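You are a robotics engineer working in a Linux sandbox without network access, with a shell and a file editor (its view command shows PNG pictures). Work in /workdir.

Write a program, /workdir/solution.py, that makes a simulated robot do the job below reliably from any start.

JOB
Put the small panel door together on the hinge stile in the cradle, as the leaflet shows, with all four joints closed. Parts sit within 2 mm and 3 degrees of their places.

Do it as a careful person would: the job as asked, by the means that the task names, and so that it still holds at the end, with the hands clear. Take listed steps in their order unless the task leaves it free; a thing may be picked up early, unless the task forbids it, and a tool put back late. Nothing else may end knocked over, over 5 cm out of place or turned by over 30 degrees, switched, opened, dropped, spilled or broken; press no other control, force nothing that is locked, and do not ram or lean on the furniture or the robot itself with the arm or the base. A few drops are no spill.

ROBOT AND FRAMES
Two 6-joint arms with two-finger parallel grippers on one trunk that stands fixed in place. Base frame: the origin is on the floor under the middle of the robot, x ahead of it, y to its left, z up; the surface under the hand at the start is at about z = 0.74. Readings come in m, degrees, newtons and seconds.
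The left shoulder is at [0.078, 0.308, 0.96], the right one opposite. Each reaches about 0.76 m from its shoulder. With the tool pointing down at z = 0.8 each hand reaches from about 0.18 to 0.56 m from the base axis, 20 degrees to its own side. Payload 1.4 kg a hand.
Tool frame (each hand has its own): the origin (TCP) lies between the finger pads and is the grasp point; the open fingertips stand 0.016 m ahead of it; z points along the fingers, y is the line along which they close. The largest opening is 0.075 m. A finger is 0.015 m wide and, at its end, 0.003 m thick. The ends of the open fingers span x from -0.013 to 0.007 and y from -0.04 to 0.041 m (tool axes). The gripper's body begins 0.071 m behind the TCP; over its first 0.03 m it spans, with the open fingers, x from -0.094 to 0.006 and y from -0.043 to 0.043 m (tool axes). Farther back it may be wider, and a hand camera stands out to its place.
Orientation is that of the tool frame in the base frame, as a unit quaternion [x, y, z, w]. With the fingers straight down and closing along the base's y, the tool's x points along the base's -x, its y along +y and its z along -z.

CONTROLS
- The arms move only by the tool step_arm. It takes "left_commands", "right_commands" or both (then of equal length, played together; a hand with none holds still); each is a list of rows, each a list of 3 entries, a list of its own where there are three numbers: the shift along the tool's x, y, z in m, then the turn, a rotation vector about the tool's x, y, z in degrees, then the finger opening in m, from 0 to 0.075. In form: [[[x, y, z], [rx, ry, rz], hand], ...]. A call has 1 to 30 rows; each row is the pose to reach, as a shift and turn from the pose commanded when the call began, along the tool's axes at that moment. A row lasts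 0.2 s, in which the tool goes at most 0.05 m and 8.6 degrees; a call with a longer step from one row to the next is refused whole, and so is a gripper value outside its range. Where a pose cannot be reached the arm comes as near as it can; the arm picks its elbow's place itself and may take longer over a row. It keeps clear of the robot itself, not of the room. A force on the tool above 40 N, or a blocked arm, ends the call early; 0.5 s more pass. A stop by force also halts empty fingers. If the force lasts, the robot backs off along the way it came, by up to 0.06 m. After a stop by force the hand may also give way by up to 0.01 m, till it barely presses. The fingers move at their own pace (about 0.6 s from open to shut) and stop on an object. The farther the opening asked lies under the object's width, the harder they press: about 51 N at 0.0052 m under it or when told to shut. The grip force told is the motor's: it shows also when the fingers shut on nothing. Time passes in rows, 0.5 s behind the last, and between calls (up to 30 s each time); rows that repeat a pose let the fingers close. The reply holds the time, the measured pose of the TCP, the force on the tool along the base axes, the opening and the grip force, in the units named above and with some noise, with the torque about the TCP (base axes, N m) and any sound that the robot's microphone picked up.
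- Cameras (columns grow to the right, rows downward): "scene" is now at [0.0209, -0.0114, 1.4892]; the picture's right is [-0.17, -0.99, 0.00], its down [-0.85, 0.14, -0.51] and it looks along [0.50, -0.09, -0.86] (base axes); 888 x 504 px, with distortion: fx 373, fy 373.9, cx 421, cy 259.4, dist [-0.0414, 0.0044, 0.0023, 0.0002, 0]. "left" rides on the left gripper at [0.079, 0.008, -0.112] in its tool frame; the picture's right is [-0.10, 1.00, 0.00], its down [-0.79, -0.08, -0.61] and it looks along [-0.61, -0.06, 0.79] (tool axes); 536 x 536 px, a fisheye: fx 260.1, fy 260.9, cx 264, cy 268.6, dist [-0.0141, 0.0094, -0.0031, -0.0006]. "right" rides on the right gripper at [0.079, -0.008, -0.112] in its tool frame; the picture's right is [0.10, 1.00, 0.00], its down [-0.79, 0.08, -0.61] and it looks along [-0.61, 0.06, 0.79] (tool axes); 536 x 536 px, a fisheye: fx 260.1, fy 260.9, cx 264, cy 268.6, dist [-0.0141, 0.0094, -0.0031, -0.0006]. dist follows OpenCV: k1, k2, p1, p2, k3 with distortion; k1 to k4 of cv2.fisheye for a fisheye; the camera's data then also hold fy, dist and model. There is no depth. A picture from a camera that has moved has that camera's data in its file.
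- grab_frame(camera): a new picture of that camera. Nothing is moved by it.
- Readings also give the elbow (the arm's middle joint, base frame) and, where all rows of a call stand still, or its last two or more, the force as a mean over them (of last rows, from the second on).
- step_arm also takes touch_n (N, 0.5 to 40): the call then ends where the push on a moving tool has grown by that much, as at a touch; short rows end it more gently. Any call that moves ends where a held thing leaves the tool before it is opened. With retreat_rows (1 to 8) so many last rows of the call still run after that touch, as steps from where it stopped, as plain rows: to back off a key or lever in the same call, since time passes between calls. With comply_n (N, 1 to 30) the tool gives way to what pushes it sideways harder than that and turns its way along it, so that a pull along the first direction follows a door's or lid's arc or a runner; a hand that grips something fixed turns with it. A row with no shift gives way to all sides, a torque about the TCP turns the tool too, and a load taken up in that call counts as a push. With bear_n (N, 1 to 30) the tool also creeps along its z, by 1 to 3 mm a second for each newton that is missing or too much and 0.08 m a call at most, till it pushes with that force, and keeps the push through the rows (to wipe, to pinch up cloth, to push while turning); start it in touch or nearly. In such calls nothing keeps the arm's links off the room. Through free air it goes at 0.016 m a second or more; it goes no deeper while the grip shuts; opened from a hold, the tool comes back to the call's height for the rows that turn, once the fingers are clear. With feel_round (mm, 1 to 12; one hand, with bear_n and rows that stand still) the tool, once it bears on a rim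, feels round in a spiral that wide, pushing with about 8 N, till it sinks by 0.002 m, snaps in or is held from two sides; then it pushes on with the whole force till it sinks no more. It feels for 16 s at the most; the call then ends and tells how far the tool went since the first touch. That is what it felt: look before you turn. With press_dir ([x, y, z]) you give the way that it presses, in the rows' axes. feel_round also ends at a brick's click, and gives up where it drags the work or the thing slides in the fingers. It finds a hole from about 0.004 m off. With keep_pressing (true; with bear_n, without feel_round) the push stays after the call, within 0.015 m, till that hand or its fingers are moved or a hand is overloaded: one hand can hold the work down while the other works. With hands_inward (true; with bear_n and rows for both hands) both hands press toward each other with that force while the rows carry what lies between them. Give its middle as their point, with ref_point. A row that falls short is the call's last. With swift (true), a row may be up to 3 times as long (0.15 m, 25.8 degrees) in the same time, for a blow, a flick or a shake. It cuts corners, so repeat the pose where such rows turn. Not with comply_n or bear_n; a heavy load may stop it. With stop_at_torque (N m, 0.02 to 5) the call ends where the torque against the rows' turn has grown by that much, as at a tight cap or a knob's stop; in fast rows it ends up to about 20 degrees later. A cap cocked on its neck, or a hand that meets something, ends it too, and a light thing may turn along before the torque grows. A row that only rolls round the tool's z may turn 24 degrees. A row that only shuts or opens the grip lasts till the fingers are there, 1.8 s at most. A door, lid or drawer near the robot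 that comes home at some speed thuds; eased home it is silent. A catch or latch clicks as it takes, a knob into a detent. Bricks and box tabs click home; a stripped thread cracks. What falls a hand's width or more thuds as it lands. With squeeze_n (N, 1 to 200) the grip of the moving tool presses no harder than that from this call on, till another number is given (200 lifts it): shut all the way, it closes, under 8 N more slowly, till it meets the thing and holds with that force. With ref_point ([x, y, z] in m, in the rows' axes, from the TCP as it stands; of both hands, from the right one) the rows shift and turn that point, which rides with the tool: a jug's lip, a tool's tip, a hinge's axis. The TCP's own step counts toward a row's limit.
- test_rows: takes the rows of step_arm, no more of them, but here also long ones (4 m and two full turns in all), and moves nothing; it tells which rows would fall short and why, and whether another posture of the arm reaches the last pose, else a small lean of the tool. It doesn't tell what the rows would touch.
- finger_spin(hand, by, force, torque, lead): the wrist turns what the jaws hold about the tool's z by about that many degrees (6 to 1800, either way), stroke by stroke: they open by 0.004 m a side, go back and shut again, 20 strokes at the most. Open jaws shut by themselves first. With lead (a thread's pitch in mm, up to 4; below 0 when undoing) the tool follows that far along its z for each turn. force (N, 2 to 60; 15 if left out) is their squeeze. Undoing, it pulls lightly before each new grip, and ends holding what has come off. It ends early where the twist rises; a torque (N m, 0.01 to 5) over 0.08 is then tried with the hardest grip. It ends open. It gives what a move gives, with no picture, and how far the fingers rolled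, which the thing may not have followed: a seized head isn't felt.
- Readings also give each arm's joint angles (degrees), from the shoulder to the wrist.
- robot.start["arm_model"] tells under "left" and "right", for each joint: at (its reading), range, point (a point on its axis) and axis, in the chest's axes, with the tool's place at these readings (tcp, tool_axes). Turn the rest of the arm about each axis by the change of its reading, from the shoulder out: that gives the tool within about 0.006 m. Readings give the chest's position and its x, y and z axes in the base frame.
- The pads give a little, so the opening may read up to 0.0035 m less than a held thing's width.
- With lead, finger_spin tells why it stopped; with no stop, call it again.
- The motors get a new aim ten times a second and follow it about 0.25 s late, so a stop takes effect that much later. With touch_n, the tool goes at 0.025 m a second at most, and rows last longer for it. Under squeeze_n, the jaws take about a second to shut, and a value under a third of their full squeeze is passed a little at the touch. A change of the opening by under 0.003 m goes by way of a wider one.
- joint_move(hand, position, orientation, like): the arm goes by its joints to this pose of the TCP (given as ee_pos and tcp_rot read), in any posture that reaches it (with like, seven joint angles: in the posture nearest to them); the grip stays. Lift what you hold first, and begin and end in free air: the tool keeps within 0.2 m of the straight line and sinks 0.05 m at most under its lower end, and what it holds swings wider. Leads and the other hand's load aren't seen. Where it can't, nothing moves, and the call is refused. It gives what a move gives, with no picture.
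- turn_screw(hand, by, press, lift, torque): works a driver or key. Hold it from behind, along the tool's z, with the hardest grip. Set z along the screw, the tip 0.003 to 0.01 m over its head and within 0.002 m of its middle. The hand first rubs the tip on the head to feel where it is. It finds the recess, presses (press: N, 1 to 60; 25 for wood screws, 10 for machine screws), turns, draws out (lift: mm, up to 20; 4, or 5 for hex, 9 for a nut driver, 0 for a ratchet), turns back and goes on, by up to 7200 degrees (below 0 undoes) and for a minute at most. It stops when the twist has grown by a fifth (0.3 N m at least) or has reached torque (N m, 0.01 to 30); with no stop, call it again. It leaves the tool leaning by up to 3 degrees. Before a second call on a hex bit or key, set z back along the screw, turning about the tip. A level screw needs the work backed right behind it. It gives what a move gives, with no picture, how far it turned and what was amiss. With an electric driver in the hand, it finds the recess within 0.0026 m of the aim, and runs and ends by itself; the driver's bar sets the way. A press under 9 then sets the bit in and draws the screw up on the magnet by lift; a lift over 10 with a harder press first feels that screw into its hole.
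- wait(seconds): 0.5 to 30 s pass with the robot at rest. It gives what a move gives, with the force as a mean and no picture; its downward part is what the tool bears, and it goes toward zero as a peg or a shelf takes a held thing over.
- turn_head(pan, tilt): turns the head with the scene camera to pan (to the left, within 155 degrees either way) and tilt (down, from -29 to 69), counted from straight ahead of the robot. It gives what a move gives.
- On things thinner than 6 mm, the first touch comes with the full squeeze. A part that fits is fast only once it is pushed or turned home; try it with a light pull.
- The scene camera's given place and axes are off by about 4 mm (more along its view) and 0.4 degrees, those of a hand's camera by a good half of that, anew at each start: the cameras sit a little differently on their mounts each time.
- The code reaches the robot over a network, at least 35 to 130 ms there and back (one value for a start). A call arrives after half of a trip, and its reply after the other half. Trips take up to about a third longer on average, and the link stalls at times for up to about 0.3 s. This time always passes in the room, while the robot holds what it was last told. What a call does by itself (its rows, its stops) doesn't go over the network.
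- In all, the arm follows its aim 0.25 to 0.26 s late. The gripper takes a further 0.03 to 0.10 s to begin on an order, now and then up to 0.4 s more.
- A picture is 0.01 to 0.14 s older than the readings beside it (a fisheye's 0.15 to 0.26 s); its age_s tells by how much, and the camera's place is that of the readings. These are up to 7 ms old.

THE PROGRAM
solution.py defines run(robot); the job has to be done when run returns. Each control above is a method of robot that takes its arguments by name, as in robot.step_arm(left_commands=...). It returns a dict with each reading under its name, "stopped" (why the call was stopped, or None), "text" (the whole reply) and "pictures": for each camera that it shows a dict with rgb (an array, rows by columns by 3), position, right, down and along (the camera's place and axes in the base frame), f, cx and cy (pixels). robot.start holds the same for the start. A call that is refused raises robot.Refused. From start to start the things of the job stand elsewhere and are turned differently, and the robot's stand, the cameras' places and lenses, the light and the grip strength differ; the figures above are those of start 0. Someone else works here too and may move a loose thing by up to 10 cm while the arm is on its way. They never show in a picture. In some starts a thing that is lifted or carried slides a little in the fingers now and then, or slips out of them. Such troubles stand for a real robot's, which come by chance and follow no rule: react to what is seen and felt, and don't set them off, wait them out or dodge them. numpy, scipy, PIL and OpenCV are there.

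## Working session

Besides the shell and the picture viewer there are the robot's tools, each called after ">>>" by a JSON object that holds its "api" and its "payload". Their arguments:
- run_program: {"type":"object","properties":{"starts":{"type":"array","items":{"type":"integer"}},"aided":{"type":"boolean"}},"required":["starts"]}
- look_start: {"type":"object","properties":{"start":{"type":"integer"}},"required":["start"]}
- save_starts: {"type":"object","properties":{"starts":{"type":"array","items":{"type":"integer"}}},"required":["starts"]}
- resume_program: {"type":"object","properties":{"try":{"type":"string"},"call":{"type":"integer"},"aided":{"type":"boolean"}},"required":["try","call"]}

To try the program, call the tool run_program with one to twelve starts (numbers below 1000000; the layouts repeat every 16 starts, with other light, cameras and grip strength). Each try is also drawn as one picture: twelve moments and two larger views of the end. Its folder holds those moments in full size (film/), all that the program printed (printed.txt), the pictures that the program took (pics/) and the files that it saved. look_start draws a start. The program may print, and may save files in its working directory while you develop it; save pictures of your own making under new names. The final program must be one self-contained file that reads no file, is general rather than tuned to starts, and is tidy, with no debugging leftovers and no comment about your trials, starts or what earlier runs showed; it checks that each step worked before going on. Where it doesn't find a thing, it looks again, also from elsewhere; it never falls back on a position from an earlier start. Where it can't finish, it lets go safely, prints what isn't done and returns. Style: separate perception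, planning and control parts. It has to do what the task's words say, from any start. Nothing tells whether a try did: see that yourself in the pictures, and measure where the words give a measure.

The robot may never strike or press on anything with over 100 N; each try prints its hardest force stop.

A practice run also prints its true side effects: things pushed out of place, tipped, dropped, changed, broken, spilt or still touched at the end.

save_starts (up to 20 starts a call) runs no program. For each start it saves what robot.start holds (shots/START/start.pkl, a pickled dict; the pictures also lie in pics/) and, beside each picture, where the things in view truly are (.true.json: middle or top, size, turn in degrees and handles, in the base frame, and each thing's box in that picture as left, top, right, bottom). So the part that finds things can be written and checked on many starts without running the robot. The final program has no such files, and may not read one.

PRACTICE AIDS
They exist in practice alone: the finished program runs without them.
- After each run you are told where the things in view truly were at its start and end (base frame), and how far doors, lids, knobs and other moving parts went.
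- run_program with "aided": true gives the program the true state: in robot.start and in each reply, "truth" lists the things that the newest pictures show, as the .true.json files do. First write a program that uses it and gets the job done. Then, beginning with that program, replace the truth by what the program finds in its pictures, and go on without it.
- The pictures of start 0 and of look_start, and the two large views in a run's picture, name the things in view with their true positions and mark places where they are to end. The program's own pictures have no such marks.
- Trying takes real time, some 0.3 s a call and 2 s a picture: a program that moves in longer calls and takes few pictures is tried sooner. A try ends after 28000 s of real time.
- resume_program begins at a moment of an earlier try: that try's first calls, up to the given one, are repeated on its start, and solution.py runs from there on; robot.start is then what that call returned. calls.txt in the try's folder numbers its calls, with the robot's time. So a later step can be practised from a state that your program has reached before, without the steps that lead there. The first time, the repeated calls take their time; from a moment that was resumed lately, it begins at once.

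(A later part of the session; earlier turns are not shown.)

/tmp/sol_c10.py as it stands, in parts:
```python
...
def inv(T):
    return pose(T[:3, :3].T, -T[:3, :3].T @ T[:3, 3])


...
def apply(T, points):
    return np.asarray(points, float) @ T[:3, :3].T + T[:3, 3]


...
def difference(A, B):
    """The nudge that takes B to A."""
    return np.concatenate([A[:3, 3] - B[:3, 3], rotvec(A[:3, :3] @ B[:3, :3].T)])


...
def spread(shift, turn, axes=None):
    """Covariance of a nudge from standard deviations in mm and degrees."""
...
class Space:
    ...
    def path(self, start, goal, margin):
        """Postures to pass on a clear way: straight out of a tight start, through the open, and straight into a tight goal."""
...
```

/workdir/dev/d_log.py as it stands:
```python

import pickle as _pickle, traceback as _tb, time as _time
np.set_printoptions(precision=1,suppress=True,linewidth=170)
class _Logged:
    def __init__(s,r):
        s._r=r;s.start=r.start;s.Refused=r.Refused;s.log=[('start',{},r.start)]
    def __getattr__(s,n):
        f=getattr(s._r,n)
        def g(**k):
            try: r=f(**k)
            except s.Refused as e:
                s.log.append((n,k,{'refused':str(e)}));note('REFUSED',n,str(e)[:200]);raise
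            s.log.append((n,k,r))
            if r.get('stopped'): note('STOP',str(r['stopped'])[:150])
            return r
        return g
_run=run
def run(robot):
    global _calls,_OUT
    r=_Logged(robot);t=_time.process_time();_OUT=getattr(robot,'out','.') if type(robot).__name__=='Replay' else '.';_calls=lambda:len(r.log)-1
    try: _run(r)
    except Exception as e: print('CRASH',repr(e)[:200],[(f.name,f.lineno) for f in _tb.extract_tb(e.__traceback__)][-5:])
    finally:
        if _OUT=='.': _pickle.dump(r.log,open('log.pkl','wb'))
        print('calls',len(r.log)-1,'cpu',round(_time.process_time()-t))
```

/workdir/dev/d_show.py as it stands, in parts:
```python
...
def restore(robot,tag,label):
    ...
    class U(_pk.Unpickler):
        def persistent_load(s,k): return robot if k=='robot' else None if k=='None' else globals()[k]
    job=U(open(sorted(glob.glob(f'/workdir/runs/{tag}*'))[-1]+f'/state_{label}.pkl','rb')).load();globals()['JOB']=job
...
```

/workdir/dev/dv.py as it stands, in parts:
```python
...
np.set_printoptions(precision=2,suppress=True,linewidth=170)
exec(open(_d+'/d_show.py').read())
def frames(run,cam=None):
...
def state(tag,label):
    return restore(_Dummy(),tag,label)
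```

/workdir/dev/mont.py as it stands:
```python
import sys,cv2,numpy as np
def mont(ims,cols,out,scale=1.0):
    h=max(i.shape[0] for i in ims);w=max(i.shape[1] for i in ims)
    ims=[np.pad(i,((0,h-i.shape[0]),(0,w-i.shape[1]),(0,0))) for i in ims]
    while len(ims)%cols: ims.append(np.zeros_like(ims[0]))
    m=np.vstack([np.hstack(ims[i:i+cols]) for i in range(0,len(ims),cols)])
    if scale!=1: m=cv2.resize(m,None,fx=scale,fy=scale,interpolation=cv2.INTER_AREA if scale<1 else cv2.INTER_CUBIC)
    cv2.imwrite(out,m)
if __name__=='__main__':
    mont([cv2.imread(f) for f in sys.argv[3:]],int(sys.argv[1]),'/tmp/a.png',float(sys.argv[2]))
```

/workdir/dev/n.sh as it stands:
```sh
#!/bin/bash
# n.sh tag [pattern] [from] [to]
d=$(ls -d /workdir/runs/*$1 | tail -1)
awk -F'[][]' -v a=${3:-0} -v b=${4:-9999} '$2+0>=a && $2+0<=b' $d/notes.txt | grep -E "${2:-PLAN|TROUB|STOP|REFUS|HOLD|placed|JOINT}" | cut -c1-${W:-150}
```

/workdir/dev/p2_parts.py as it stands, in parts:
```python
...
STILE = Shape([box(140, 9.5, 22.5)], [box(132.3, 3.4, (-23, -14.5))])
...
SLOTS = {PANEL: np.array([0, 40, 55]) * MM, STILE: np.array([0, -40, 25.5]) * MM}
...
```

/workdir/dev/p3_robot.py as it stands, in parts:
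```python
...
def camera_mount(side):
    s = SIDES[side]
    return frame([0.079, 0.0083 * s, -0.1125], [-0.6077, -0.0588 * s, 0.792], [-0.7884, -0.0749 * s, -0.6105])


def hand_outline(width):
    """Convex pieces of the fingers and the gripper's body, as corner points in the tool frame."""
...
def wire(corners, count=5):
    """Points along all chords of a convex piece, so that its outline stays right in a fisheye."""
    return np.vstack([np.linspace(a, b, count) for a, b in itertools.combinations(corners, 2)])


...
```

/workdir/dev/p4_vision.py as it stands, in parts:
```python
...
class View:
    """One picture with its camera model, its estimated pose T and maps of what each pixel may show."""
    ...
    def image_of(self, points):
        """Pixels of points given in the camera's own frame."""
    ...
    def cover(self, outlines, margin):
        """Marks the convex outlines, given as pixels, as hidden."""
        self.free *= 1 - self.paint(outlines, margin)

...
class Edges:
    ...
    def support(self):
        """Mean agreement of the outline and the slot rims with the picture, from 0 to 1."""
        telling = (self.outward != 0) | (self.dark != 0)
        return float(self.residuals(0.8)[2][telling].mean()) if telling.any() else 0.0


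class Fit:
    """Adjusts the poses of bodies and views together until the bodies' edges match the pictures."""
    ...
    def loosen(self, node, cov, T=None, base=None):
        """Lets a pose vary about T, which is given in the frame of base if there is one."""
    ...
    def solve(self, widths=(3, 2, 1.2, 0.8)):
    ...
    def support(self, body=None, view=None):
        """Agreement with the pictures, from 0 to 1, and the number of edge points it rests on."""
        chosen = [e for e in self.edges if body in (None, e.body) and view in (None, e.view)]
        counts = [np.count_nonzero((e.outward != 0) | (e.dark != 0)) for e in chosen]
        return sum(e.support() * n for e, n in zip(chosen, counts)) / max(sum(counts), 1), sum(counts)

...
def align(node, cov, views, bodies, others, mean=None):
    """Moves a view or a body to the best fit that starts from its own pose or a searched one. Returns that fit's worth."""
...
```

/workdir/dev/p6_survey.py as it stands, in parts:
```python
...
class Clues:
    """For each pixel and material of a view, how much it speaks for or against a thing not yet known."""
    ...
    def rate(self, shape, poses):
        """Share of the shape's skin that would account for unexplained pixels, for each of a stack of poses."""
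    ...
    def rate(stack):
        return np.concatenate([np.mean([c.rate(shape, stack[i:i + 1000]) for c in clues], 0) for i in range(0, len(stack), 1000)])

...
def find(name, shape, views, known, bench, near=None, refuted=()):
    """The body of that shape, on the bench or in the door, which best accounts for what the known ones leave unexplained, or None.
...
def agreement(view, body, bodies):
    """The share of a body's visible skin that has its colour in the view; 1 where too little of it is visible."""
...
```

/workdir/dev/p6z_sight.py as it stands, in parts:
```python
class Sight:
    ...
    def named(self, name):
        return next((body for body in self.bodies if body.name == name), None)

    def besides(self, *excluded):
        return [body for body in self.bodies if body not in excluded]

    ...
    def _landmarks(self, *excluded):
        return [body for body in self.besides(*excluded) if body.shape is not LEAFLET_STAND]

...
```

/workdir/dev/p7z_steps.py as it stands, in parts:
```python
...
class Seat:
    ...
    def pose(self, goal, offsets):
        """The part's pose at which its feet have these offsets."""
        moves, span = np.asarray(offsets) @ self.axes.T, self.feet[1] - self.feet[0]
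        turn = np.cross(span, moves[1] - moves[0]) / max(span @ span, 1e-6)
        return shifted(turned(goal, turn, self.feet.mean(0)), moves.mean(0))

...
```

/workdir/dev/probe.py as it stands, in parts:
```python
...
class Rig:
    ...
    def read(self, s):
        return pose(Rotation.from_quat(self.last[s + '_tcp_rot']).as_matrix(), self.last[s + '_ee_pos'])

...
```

```bash
cd /workdir/dev; W=170 ./n.sh 034_start260 'stock|discover|confirms stile|PLAN|groove stile|TROUB' | tail -32; ls ../runs/033_start260/pics | grep png | sed 's/.png//' | awk -F_ '$1>440 && $1<565' | tr '\n' ' '; cat ../runs/033_start260/pics/548_right.json; sed -n 1,3p ../runs/033_start260/calls.txt
```

```text
[100] PLAN rail 1 -2.6 take l w45/56 at[ 0 12  5] tilt37; lay [0.5 0.4]
[128] stock panel rest:1.00 panel:1.00 stile:1.00 rail rest:1.00 rail 2:1.00 rail 1:1.00
[134] PLAN rail 2 -3.0 drag l by [-15. 195. -30.] tilt 39 w0.055
[148] stock panel rest:1.00 panel:1.00 stile:0.99 rail rest:1.00 rail 2:1.00 rail 1:1.00
[151] PLAN rail 2 -1.7 drag l by [-90.  75.  30.] tilt 39 w0.055
[165] stock panel rest:1.00 panel:1.00 stile:0.99 rail rest:1.00 rail 2:1.00 rail 1:1.00
[165] PLAN rail 2 -1.0 take l w45/73 at[  0 -11 -16] tilt1; fit l x0.1 z[ 0 10  0] short 0
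[234] stock panel rest:0.99 panel:1.00 stile:0.99 rail rest:1.00 rail 1:1.00 rail 2:0.97
[234] PLAN rail 1 -0.4 take l w45/73 at[ 0 11 -1] tilt8; fit l x-0.1 z[ 0 10 -1] short 0
[287] stock panel rest:0.99 panel:1.00 stile:1.00 rail rest:1.00 rail 2:1.00 rail 1:1.00
[287] PLAN panel -2.2 take l w6/34 at[-86   0  54] tilt90; fit l x0.0 z[10  0  0] short 40
[360] TROUBLE the panel is not where it was put
[367] stock panel rest:0.99 stile:0.95 rail rest:1.00 rail 2:1.00 rail 1:1.00 panel:1.00
[370]   confirms stile 0.48 151 0.83
[370] groove stile 0.5 true est-true [ 1.8 -0.6  0.8] tilt 180 zup 1.0
[370] PLAN stile -0.9 take r w19/47 at[-29   0  18] tilt60; fit r x0.0 z[-9  0 -5] short 0
[374]   confirms stile 0.52 99 1.0
[377]   confirms stile 0.48 81 1.0
[380]   confirms stile 0.55 73 1.0
[383]   confirms stile 0.58 48 1.0
[386]   confirms stile 0.56 51 1.0
[394]   confirms stile 0.56 185 1.0
[398]   confirms stile 0.58 187 1.0
[401]   confirms stile 0.58 187 1.0
[404]   confirms stile 0.55 187 1.0
[407]   confirms stile 0.58 187 1.0
[410]   confirms stile 0.57 187 1.0
[413]   confirms stile 0.53 185 1.0
[416]   confirms stile 0.58 183 1.0
[421]   confirms stile 0.51 246 1.0
[424] stock panel rest:1.00 rail rest:1.00 rail 2:1.00 rail 1:1.00 panel:1.00 stile:1.00
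[427]   confirms stile 0.49 159 1.0
443_right 449_scene 451_scene 453_scene 455_scene 457_scene 460_right 464_left 468_right 471_right 476_left 480_right 483_right 490_scene 492_scene 494_scene 496_scene 498_scene 501_right 505_left 509_right 512_right 515_right 519_right 526_scene 528_scene 530_scene 532_scene 534_scene 537_right 541_left 545_right 548_right 552_left 557_right 564_scene {"position": [0.306, -0.1545, 1.0696], "right": [-0.3605, 0.9288, 0.0854], "down": [0.6239, 0.1721, 0.7622], "along": [0.6933, 0.3281, -0.6416], "f": 260.1, "cx": 264.0, "cy": 268.6, "fy": 260.9, "dist": [-0.0141, 0.0094, -0.0031, -0.0006], "model": "fisheye", "age_s": 0.189}1 0.8 s joint_move
2 3.0 s step_arm
3 3.8 s joint_move
```

```bash
cd /workdir/dev; ls ../runs/033_start260/pics | grep png | sed 's/.png//' | awk -F_ '$1>395 && $1<450' | tr '\n' ' '; cat > /tmp/q.py <<'E'
import sys;sys.path.insert(0,'/workdir/dev')
from dv import *
def pic(run,name):
    d=f'/workdir/runs/{run}/pics/{name}';p=json.load(open(d+'.json'));p['rgb']=cv2.imread(d+'.png')[...,::-1].copy()
    for k in ('position','right','down','along'): p[k]=np.array(p[k])
    return p
if __name__=='__main__':
    import os
    names=sorted(n[:-4] for n in os.listdir('/workdir/runs/033_start260/pics') if n.endswith('png'))
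    ims=[]
    for n in sys.argv[1:]:
        first=next(x for x in names if x.split('_')[1]==n.split('_')[1])
        v=View(pic('033_start260',n),View(pic('033_start260',first)).tint)
        a=v.lens['rgb'][...,::-1];b=(v.maps[...,[2,0,1]]*255).astype(np.uint8)
        if 'scene' in n: a,b=(cv2.resize(x[130:380,380:760],None,fx=1.41,fy=1.41) for x in (a,b))
        ims.append(np.vstack([cv2.resize(x,(400,400 if 'scene' not in n else 263)) for x in (a,b)]+[np.zeros((274,400,3),np.uint8)]*('scene' in n)))
    cv2.imwrite('/tmp/a.jpg',np.hstack(ims))
E
cp /tmp/q.py pics.py; python pics.py 449_scene 443_right 440_right 483_right
```

```text
399_left 400_right 402_left 403_right 406_left 407_right 410_left 411_right 413_left 414_right 417_left 418_right 420_left 421_right 425_left 426_right 430_left 431_right 434_scene 437_right 440_right 443_right 449_scene 
```

View /tmp/a.jpg

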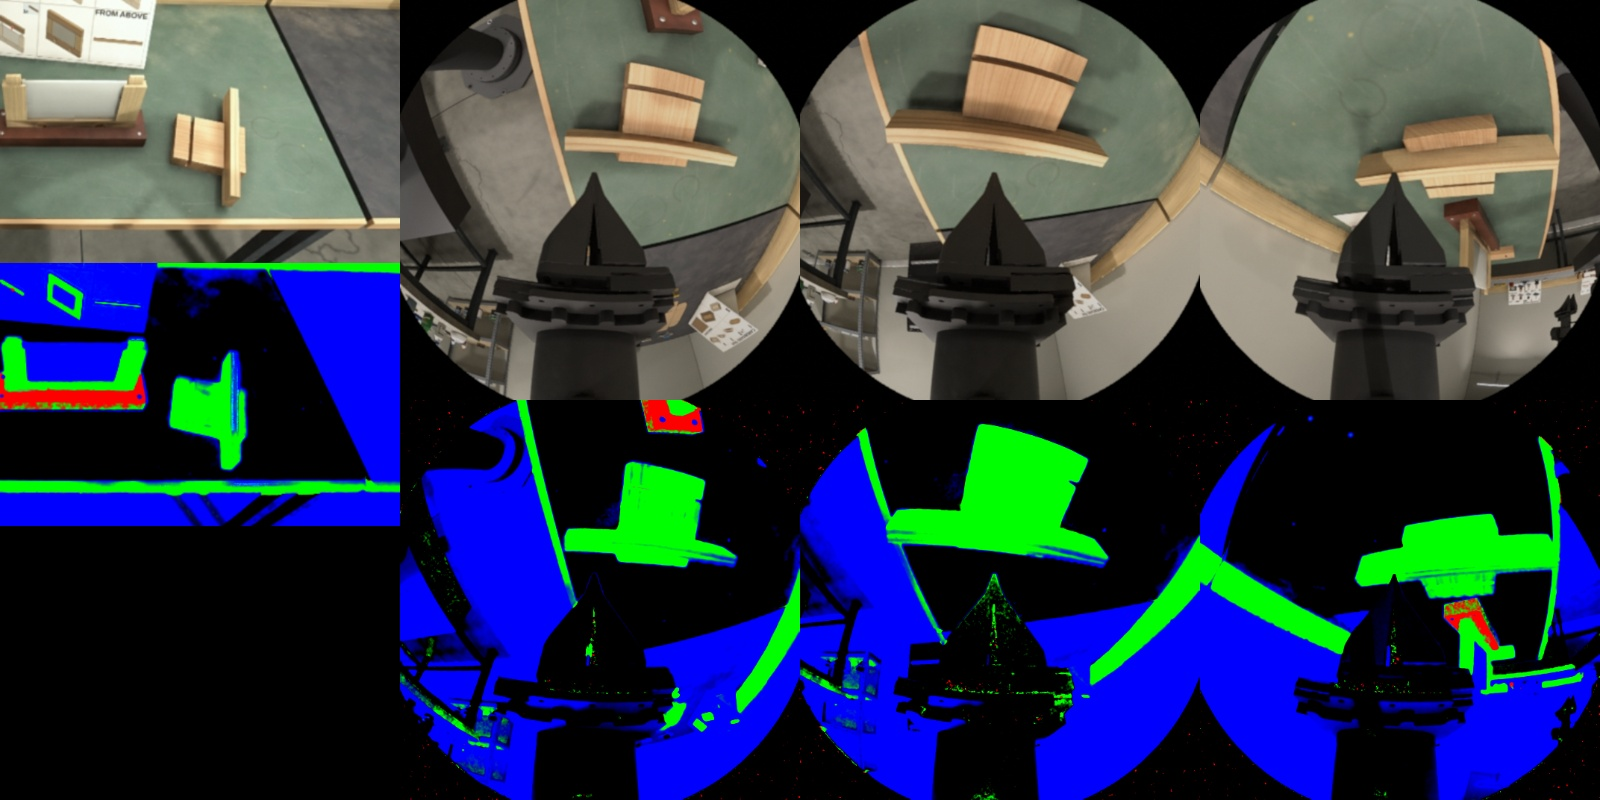

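```bash
cd /workdir/dev; cat > /tmp/q2.py <<'E'
from pics import *
import os
names=sorted(n[:-4] for n in os.listdir('/workdir/runs/033_start260/pics') if n.endswith('png'))
def get(n):
    first=next(x for x in names if x.split('_')[1]==n.split('_')[1]);return View(pic('033_start260',n),View(pic('033_start260',first)).tint)
ims=[]
for n,pts in (('449_scene',dict(sheen=(603,245),sheen2=(603,260),sheen3=(604,235),side=(595,240),rest=(575,265),panel=(450,225),paper=(505,170),dark=(730,220),floor=(600,365),rim=(620,338))),('440_right',dict(sheen=(400,215),sheen2=(390,210),sheen3=(370,198),side=(200,165),wall=(300,480),floor=(80,200))),('437_right',{})):
    v=get(n);rgb=v.lens['rgb'].astype(np.float32);soft=np.log(cv2.GaussianBlur(rgb,(0,0),.7)+3)
    t=np.dstack([soft[...,0]-soft[...,1],soft[...,2]-soft[...,1],soft[...,1]])-v.tint
    print(n,v.tint)
    im=v.lens['rgb'][...,::-1].copy()
    for k,(x,y) in pts.items(): print('  ',k,rgb[y,x],t[y,x],v.maps[y,x])
    ims.append(cv2.resize(np.hstack([im,(v.maps[...,[2,0,1]]*255).astype(np.uint8)]),None,fx=1.2,fy=1.2))
cv2.imwrite('/tmp/a.jpg',ims[-1])
E
PYTHONPATH=. python /tmp/q2.py
```

```text
Traceback (most recent call last):
  File "/tmp/q2.py", line 1, in <module>
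    from pics import *
  File "/workdir/dev/pics.py", line 2, in <module>
    from dv import *
  File "/workdir/dev/dv.py", line 3, in <module>
    for _f in sorted(glob.glob(_d+'/p[0-9]*_*.py')): exec(compile(open(_f).read(),_f,'exec'))
                                                     ~~~~^^^^^^^^^^^^^^^^^^^^^^^^^^^^^^^^^^^^
  File "/workdir/dev/p1_geo.py", line 7, in <module>
    import cv2
ModuleNotFoundError: No module named 'cv2'
```

View /tmp/a.jpg

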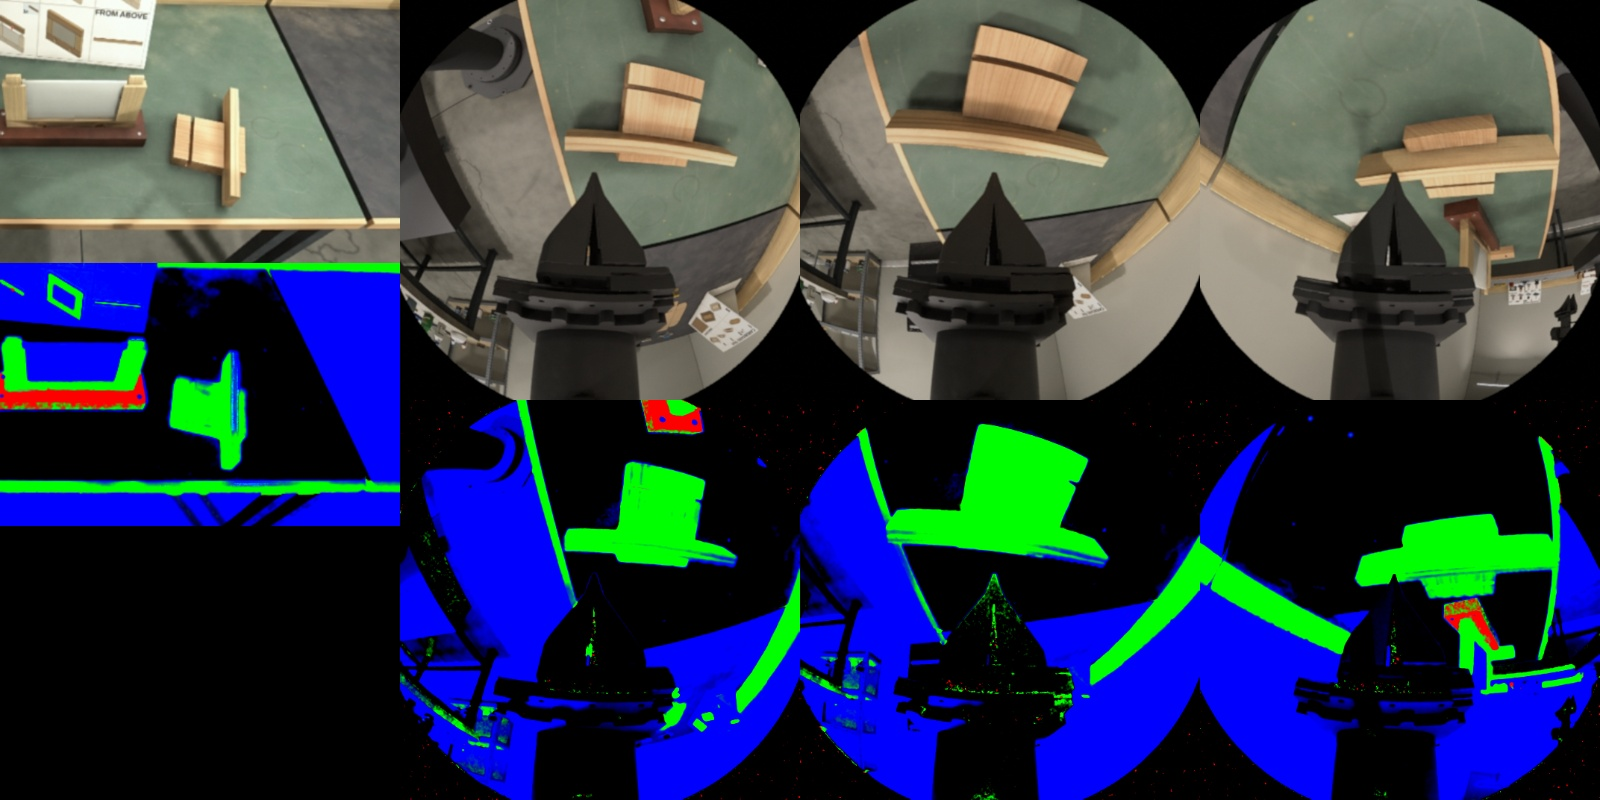

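```bash
cd /workdir/dev; cp /tmp/q2.py q2.py; python q2.py
```

```text
449_scene [-0.15 -0.17  4.83]
   sheen [242. 235. 188.] [ 0.18 -0.05  0.65] [0.25 0.   0.75]
   sheen2 [241. 234. 186.] [ 0.18 -0.05  0.65] [0.27 0.   0.73]
   sheen3 [243. 236. 191.] [ 0.18 -0.03  0.66] [0.13 0.   0.87]
   side [146. 111.  70.] [ 0.42 -0.28 -0.1 ] [1. 0. 0.]
   rest [245. 208. 155.] [ 0.31 -0.12  0.52] [1. 0. 0.]
   panel [187. 188. 171.] [0.15 0.08 0.42] [0. 0. 1.]
   paper [165. 142. 106.] [ 0.28 -0.08  0.19] [0.98 0.   0.02]
   dark [100.  99.  97.] [ 0.16  0.15 -0.2 ] [0. 0. 1.]
   floor [114. 111.  99.] [ 0.17  0.06 -0.09] [0. 0. 1.]
   rim [244. 238. 196.] [ 0.17 -0.03  0.62] [0.05 0.   0.95]
440_right [-0.09 -0.16  4.89]
   sheen [219. 203. 163.] [ 0.17 -0.06  0.43] [0.28 0.   0.72]
   sheen2 [220. 207. 166.] [ 0.16 -0.05  0.45] [0.21 0.   0.79]
   sheen3 [119.  89.  55.] [ 0.36 -0.28 -0.32] [1. 0. 0.]
   side [102.  76.  46.] [ 0.39 -0.31 -0.53] [1. 0. 0.]
   wall [34. 31. 28.] [ 0.17  0.05 -1.38] [0. 0. 0.]
   floor [136. 130. 118.] [ 0.14  0.07 -0.01] [0. 0. 1.]
437_right [-0.09 -0.16  4.89]
```

View /tmp/a.jpg

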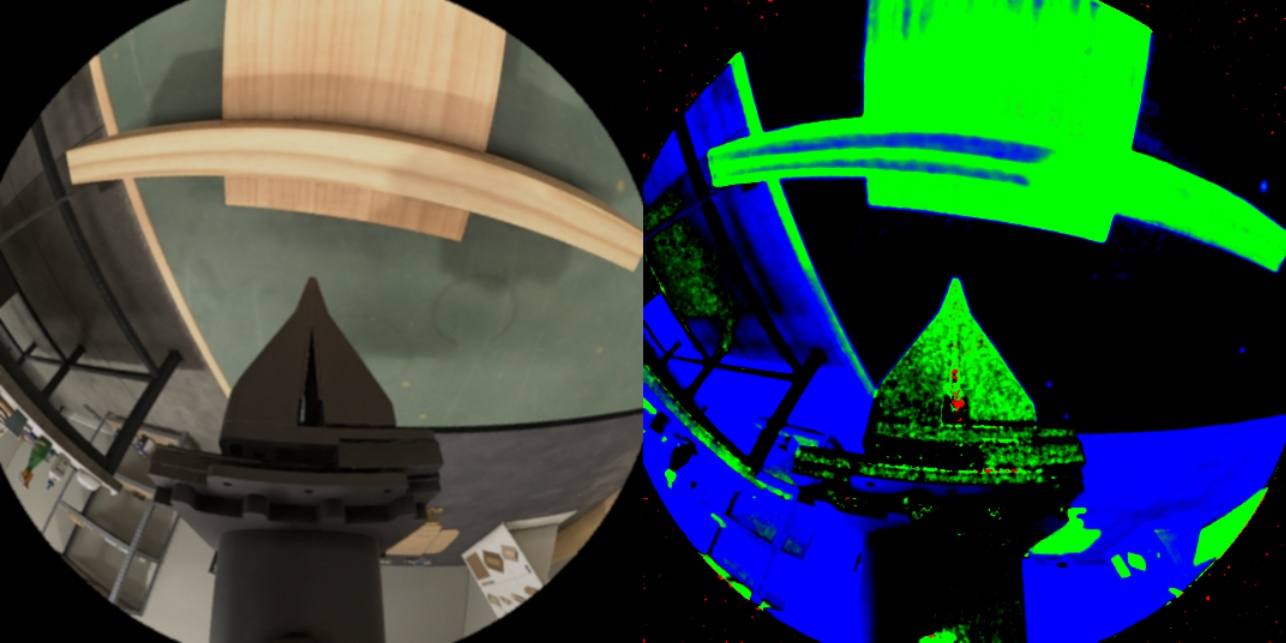

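```bash
cd /workdir/dev; cat > q3.py <<'E'
from pics import *
import os
run='033_start260'
names=sorted(n[:-4] for n in os.listdir(f'/workdir/runs/{run}/pics') if n.endswith('png'))
def get(n):
    c=n.split('_')[1];first=next(x for x in names if x.split('_')[1]==c);v=View(pic(run,n),View(pic(run,first)).tint)
    if c!='scene': v.cover([v.image_of(apply(inv(camera_mount(c)),wire(h))) for h in hand_outline(0)],3)
    return v
job=state('034_start260','done287' if False else sorted((f[6:-4] for f in os.listdir('/workdir/runs/034_start260') if f.startswith('state_done')),key=lambda s:int(s[4:]))[-1])
S=job.sight;st=S.named('stile');rest=S.named('panel rest');st.T=rest.T@pose(None,SLOTS[STILE])
known=S.besides(st)
for scene,hand in (('434_scene',('443_right','440_right')),('449_scene',()),('451_scene',()),('457_scene',())):
    vs=[get(n) for n in (*hand,scene)]
    for v in vs:
        if v.lens['model']=='fisheye': align(v,spread(15,3),[v],S._landmarks(),[])
        else: Fit([v],S._landmarks()).loosen(v,spread(4,.4)).solve()
        f=Fit([v],S._landmarks()).loosen(v,spread(4,.4)).solve();print('  view',f.support(),f.support(st),agreement(v,st,S.bodies),'rate',Clues(v,known,S.bench).rate(STILE,st.T[None]))
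    for k in range(2):
        b=find('stile',STILE,vs,known,S.bench,(st.T[:3,3],.12) if hand else None)
        print(scene,hand,b and (np.round(b.dbg,2),difference(b.T,st.T)[:3]*1e3,b.T[2,:3]))
v=get('437_right');align(v,spread(15,3),[v],S._landmarks(),[]);f=Fit([v],S._landmarks()).loosen(v,spread(4,.4)).solve();print(f.support(st),agreement(v,st,S.bodies))
E
python q3.py
```

```text
Traceback (most recent call last):
  File "/workdir/dev/q3.py", line 9, in <module>
    job=state('034_start260','done287' if False else sorted((f[6:-4] for f in os.listdir('/workdir/runs/034_start260') if f.startswith('state_done')),key=lambda s:int(s[4:]))[-1])
  File "/workdir/dev/dv.py", line 70, in state
    return restore(_Dummy(),tag,label)
  File "<string>", line 45, in restore
AttributeError: Can't get attribute 'Refused' on <module '__main__' from '/workdir/dev/q3.py'>
```

```bash
cd /workdir/dev; python - <<'E'
s=open('d_show.py').read()
s=s.replace("""        def persistent_load(s,k)""","""        def find_class(s,m,n): return robot.Refused if n=='Refused' else super().find_class(m,n)
        def persistent_load(s,k)""")
open('d_show.py','w').write(s)
E
python q3.py
```

```text
  view (np.float64(0.5230827541727845), np.int64(296)) (np.float64(0.4494001860473117), np.int64(105)) 0.9584261775016785 rate [0.26]
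  view (np.float64(0.522335815736193), np.int64(398)) (np.float64(0.4065104538311949), np.int64(139)) 0.9595921039581299 rate [0.31]
  view (np.float64(0.5803405725544791), np.int64(347)) (np.float64(0.3109972987189169), np.int64(46)) 0.985970139503479 rate [0.2]
434_scene ('443_right', '440_right') None
434_scene ('443_right', '440_right') None
  view (np.float64(0.5773903622331872), np.int64(347)) (np.float64(0.3057919262259335), np.int64(46)) 0.9899077415466309 rate [0.21]
449_scene () None
449_scene () None
  view (np.float64(0.5614977357004188), np.int64(415)) (np.float64(0.299934174825851), np.int64(57)) 1.0 rate [0.24]
451_scene () (array([ 0.25,  0.5 , 58.  ,  0.63]), array([-0.36,  0.44,  1.25]), array([-0.,  0.,  1.]))
451_scene () (array([ 0.23,  0.5 , 58.  ,  0.67]), array([-2.55,  2.56,  4.73]), array([-0.01, -0.01,  1.  ]))
  view (np.float64(0.572461752383332), np.int64(362)) (np.float64(0.32730302617287893), np.int64(51)) 0.9957387447357178 rate [0.21]
457_scene () (array([ 0.22,  0.49, 52.  ,  0.64]), array([-1.86,  1.92,  3.8 ]), array([0.  , 0.01, 1.  ]))
457_scene () None
(np.float64(0.45002568793621034), np.int64(210)) 0.8790076971054077
```

```bash
cd /workdir/dev; cat surveytest.py; cat > q4.py <<'E'
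from dv import *
import os
out=[]
for d in sorted(glob.glob('../runs/02[3-7]_*')+glob.glob('../runs/03[0-4]_*')):
    if not os.path.exists(d+'/log.pkl'): continue
    L=pickle.load(open(d+'/log.pkl','rb'));first={}
    P=[(c,p) for n,k,r in L if n=='grab_frame' for c,p in r.get('pictures',{}).items()]
    row=[]
    for cam in ('scene','left','right'):
        ps=[p for c,p in P if c==cam][:3]
        if not ps: continue
        v=View(ps[0]);rgb=ps[0]['rgb'].astype(np.float32);soft=np.log(cv2.GaussianBlur(rgb,(0,0),.7)+3)
        t=np.dstack([soft[...,0]-soft[...,1],soft[...,2]-soft[...,1],soft[...,1]])-v.tint
        top=np.percentile(rgb[...,0],99.9)
        m=(rgb[...,0]>.93*top)&(v.free>0)
        h=np.histogram(t[m][:,1],[-1,-.08,-.05,-.02,0,.02,.04,.06,.09,1])[0]
        row.append(f'{cam[0]} {top:.0f} L{np.median(t[m][:,2]):.2f} '+''.join(str(min(9,int(np.ceil(10*x/h.sum()-.1)))) for x in h))
    print(d[8:],' | '.join(row))
E
python q4.py
```

```text
from dv import *
import dv
dv.note=lambda *a:None
NAMES={'door rail':'rail','plywood panel':'panel','plain stile':'stile','rail rest':'rail rest','panel rest':'panel rest','hinge stile':'cradle'}
def one(tag):
    L=getlog(tag);i=next(i for i,(n,k,r) in enumerate(L) if n=='grab_frame' and k['camera']=='scene')
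    last=[r for n,k,r in L[:i] if 'left_ee_pos' in r][-1]
    class R: start=last;grab_frame=staticmethod(lambda camera:L[i][2])
    s=Sight(R,{side:Arm(R,side) for side in SIDES});s.take_stock([s.overview()])
    T=L[i][2].get('truth',[]);T=T if isinstance(T,list) else T['things'];out=[]
    for t in T:
        if t['name'] in NAMES:
            d=[np.linalg.norm((b.T[:3,3]-t['centre'])[:2]) for b in s.bodies if b.name.startswith(NAMES[t['name']]) and ('rest' in b.name)==('rest' in t['name'])]
            if min(d,default=1)>.013: out.append(f"{t['name']} {min(d,default=1)*1e3:.0f}")
    print(tag,s.missing(),out,[b.name for b in s.bodies if b.doubtful and b.shape is RAIL],flush=True)
for d in sorted(glob.glob('/workdir/runs/'+sys.argv[1])): one(os.path.basename(d))
023_start75 s 255 L0.62 410000007 | l 254 L0.78 100000009 | r 236 L0.79 100000019
023_start76 s 255 L0.83 100000127 | l 255 L0.84 100000173 | r 233 L0.80 000000090
023_start77 s 242 L0.74 200000037 | l 248 L0.76 200000028 | r 255 L0.71 400000034
023_start78 s 255 L0.66 210000008 | l 223 L0.65 211000008 | r 253 L0.70 210000009
023_start79 s 255 L0.82 100000191 | l 246 L0.83 100000090 | r 226 L0.85 100000090
023_start80 s 255 L0.77 210000018 | l 255 L0.77 210000019 | r 255 L0.81 210000018
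023_start86 s 255 L0.72 100000019 | l 246 L0.73 200000019 | r 203 L0.84 110000019
023_start88 s 255 L0.55 410000025 | l 247 L0.73 310000017 | r 225 L0.71 400000017
024_start88 s 255 L0.55 410000025 | l 255 L0.61 721000011 | r 236 L0.83 400000016
026_start100 s 255 L0.72 200000028 | l 255 L0.61 510000015 | r 255 L0.75 200000027
026_start101 s 253 L0.72 100000019 | l 255 L0.62 710000023 | r 255 L0.61 400000125
026_start103 s 252 L0.74 110000019 | l 255 L0.90 000000009 | r 255 L0.75 300000017
026_start105 s 255 L0.69 100000019 | l 255 L0.82 200000019 | r 255 L0.77 210000009
026_start106 s 255 L0.70 300000017 | l 251 L0.76 210000008 | r 255 L0.78 200000027
026_start108 s 255 L0.71 211000017 | l 254 L0.77 110000019 | r 248 L0.71 310000026
026_start110 s 243 L0.81 100000173 | l 218 L0.79 200000072 | r 214 L0.84 100000090
026_start120 s 255 L0.76 210000017 | l 245 L0.75 210000019 | r 255 L0.78 310000017
026_start97 s 255 L0.68 210000018 | l 255 L0.79 110000009 | r 252 L0.77 111000009
026_start99 s 255 L0.75 110000019 | l 222 L0.83 100000019 | r 255 L0.78 100000027
027_start121 s 255 L0.69 210000008 | l 255 L0.72 210000008 | r 244 L0.73 300000008
027_start122 s 255 L0.65 200000018 | l 255 L0.60 211110017 | r 238 L0.71 310000018
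027_start123 s 228 L0.72 100000019 | l 249 L0.75 210000018 | r 228 L0.88 100000038
027_start124 s 255 L0.64 311000007 | l 231 L0.74 110000009 | r 255 L0.59 300000126
027_start126 s 248 L0.76 100000019 | l 239 L0.80 200000018 | r 255 L0.84 100000019
027_start129 s 255 L0.68 200000028 | l 248 L0.72 400000017 | r 244 L0.84 100000009
027_start131 s 255 L0.73 210000018 | l 245 L0.82 100000019 | r 238 L0.77 100000029
027_start136 s 255 L0.67 310000017 | l 230 L0.75 310000017 | r 255 L0.64 300000125
027_start140 s 245 L0.75 210000019 | l 255 L0.80 310000135 | r 255 L0.73 300000234
027_start152 s 255 L0.72 300000044 | l 255 L0.65 500000042 | r 255 L0.72 500000033
030_start161 s 255 L0.65 310000018 | l 255 L0.71 210000018 | r 255 L0.68 310000017
030_start163 s 255 L0.61 311000007 | l 255 L0.65 310000017 | r 255 L0.66 100000523
030_start166 s 255 L0.67 210000019 | l 255 L0.51 210000163 | r 255 L0.73 311000017
030_start170 s 255 L0.76 110000019 | l 255 L0.77 200000019 | r 249 L0.75 200000018
030_start172 s 248 L0.77 110000019 | l 255 L0.75 110000019 | r 246 L0.79 100000029
030_start174 s 255 L0.72 211000008 | l 255 L0.60 221100005 | r 255 L0.67 310000007
031_start177 s 255 L0.61 311000007 | l 251 L0.64 311000007 | r 255 L0.66 200000018
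031_start180 s 255 L0.80 200000019 | l 255 L0.73 400000016 | r 240 L0.82 100000028
031_start181 s 255 L0.78 100000019 | l 241 L0.81 200000019 | r 255 L0.79 300000018
031_start183 s 255 L0.59 310000134 | l 255 L0.64 200000054 | r 255 L0.92 210000127
031_start184 s 254 L0.63 310000171 | l 255 L0.50 200001170 | r 254 L0.71 300000071
031_start185 s 255 L0.78 100000019 | l 238 L0.77 200000019 | r 221 L0.85 000000019
031_start186 s 255 L0.69 310000017 | l 208 L0.72 210000017 | r 255 L0.82 110000018
031_start187 s 240 L0.67 210000019 | l 255 L0.68 210000325 | r 255 L0.68 200001117
031_start188 s 255 L0.75 110000019 | l 251 L0.74 110000019 | r 235 L0.77 000000019
031_start191 s 253 L0.63 210000018 | l 248 L0.65 221000016 | r 219 L0.69 200000018
031_start204 s 255 L0.70 310000017 | l 255 L0.77 100000019 | r 251 L0.76 100000019
031_start216 s 250 L0.68 210000018 | l 237 L0.73 100000019 | r 239 L0.77 200000027
032_start218 s 250 L0.75 200000018 | l 255 L0.77 310000008 | r 255 L0.74 200000017
032_start220 s 255 L0.77 200000261 | l 246 L0.79 110000191 | r 255 L0.78 100000190
032_start234 s 247 L0.71 100000028 | l 232 L0.76 310000026 | r 255 L0.78 100000038
032_start250 s 255 L0.77 100000055 | l 223 L0.81 410000025 | r 255 L0.82 100000263
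034_start260 s 252 L0.71 111000018 | l 246 L0.66 411110005 | r 218 L0.71 210000009
```

```bash
cd /workdir/dev; ls; ls bak; wc -l p*.py; cat build.sh; for f in p*_*.py; do cmp $f bak/f1/$f; done
```

```text
bak
build.sh
col.py
d_log.py
d_show.py
dbgflat.py
doortest.py
dv.py
e.py
e1.py
e10.py
e11.py
e12.py
e13.py
e14.py
e2.py
e3.py
e4.py
e5.py
e6.py
e7.py
e8.py
e9.py
ed.py
edge.py
findtest.py
fits.py
flatmap.py
flattest.py
geo.py
heldtest.py
kin0.py
layouts.pkl
lean.py
lgtest.py
mklay.py
mont.py
n.sh
outtest.py
ov.py
p1_geo.py
p2_parts.py
p3_robot.py
p4_vision.py
p5_calib.py
p6_survey.py
p6z_sight.py
p7_plan.py
p7z_steps.py
p8_control.py
p8z_hands.py
p9_job.py
pics.py
plantest.py
probe.py
q2.py
q3.py
q4.py
replay.py
rp2.py
rp3.py
rp4.py
short.py
slidetest.py
slips.py
sliptest.py
stiletest.py
surveytest.py
t.py
t2.py
trk.py
v.py
vis0.py
why.py
c10
c11
c12
c8
c9
f1
   116 p1_geo.py
   197 p2_parts.py
   124 p3_robot.py
   320 p4_vision.py
    78 p5_calib.py
   225 p6_survey.py
   171 p6z_sight.py
   171 p7_plan.py
   489 p7z_steps.py
   121 p8_control.py
   339 p8z_hands.py
   237 p9_job.py
    17 pics.py
    21 plantest.py
    60 probe.py
  2686 total
#!/bin/bash
# build.sh            -> final solution
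# build.sh dev [x.py] -> dev solution: parts + extra files + logging wrapper
cd /workdir/dev
if [ $# -eq 0 ]; then cat $(LC_ALL=C ls p[0-9]*_*.py) | grep -v '#D$' | python -c "import sys;print(sys.stdin.read().rstrip())" > ../solution.py
else shift; cat $(LC_ALL=C ls p[0-9]*_*.py) d_show.py "$@" d_log.py > ../solution.py; fi
python -m py_compile ../solution.py && wc -l ../solution.py; rm -rf ../__pycache__
```

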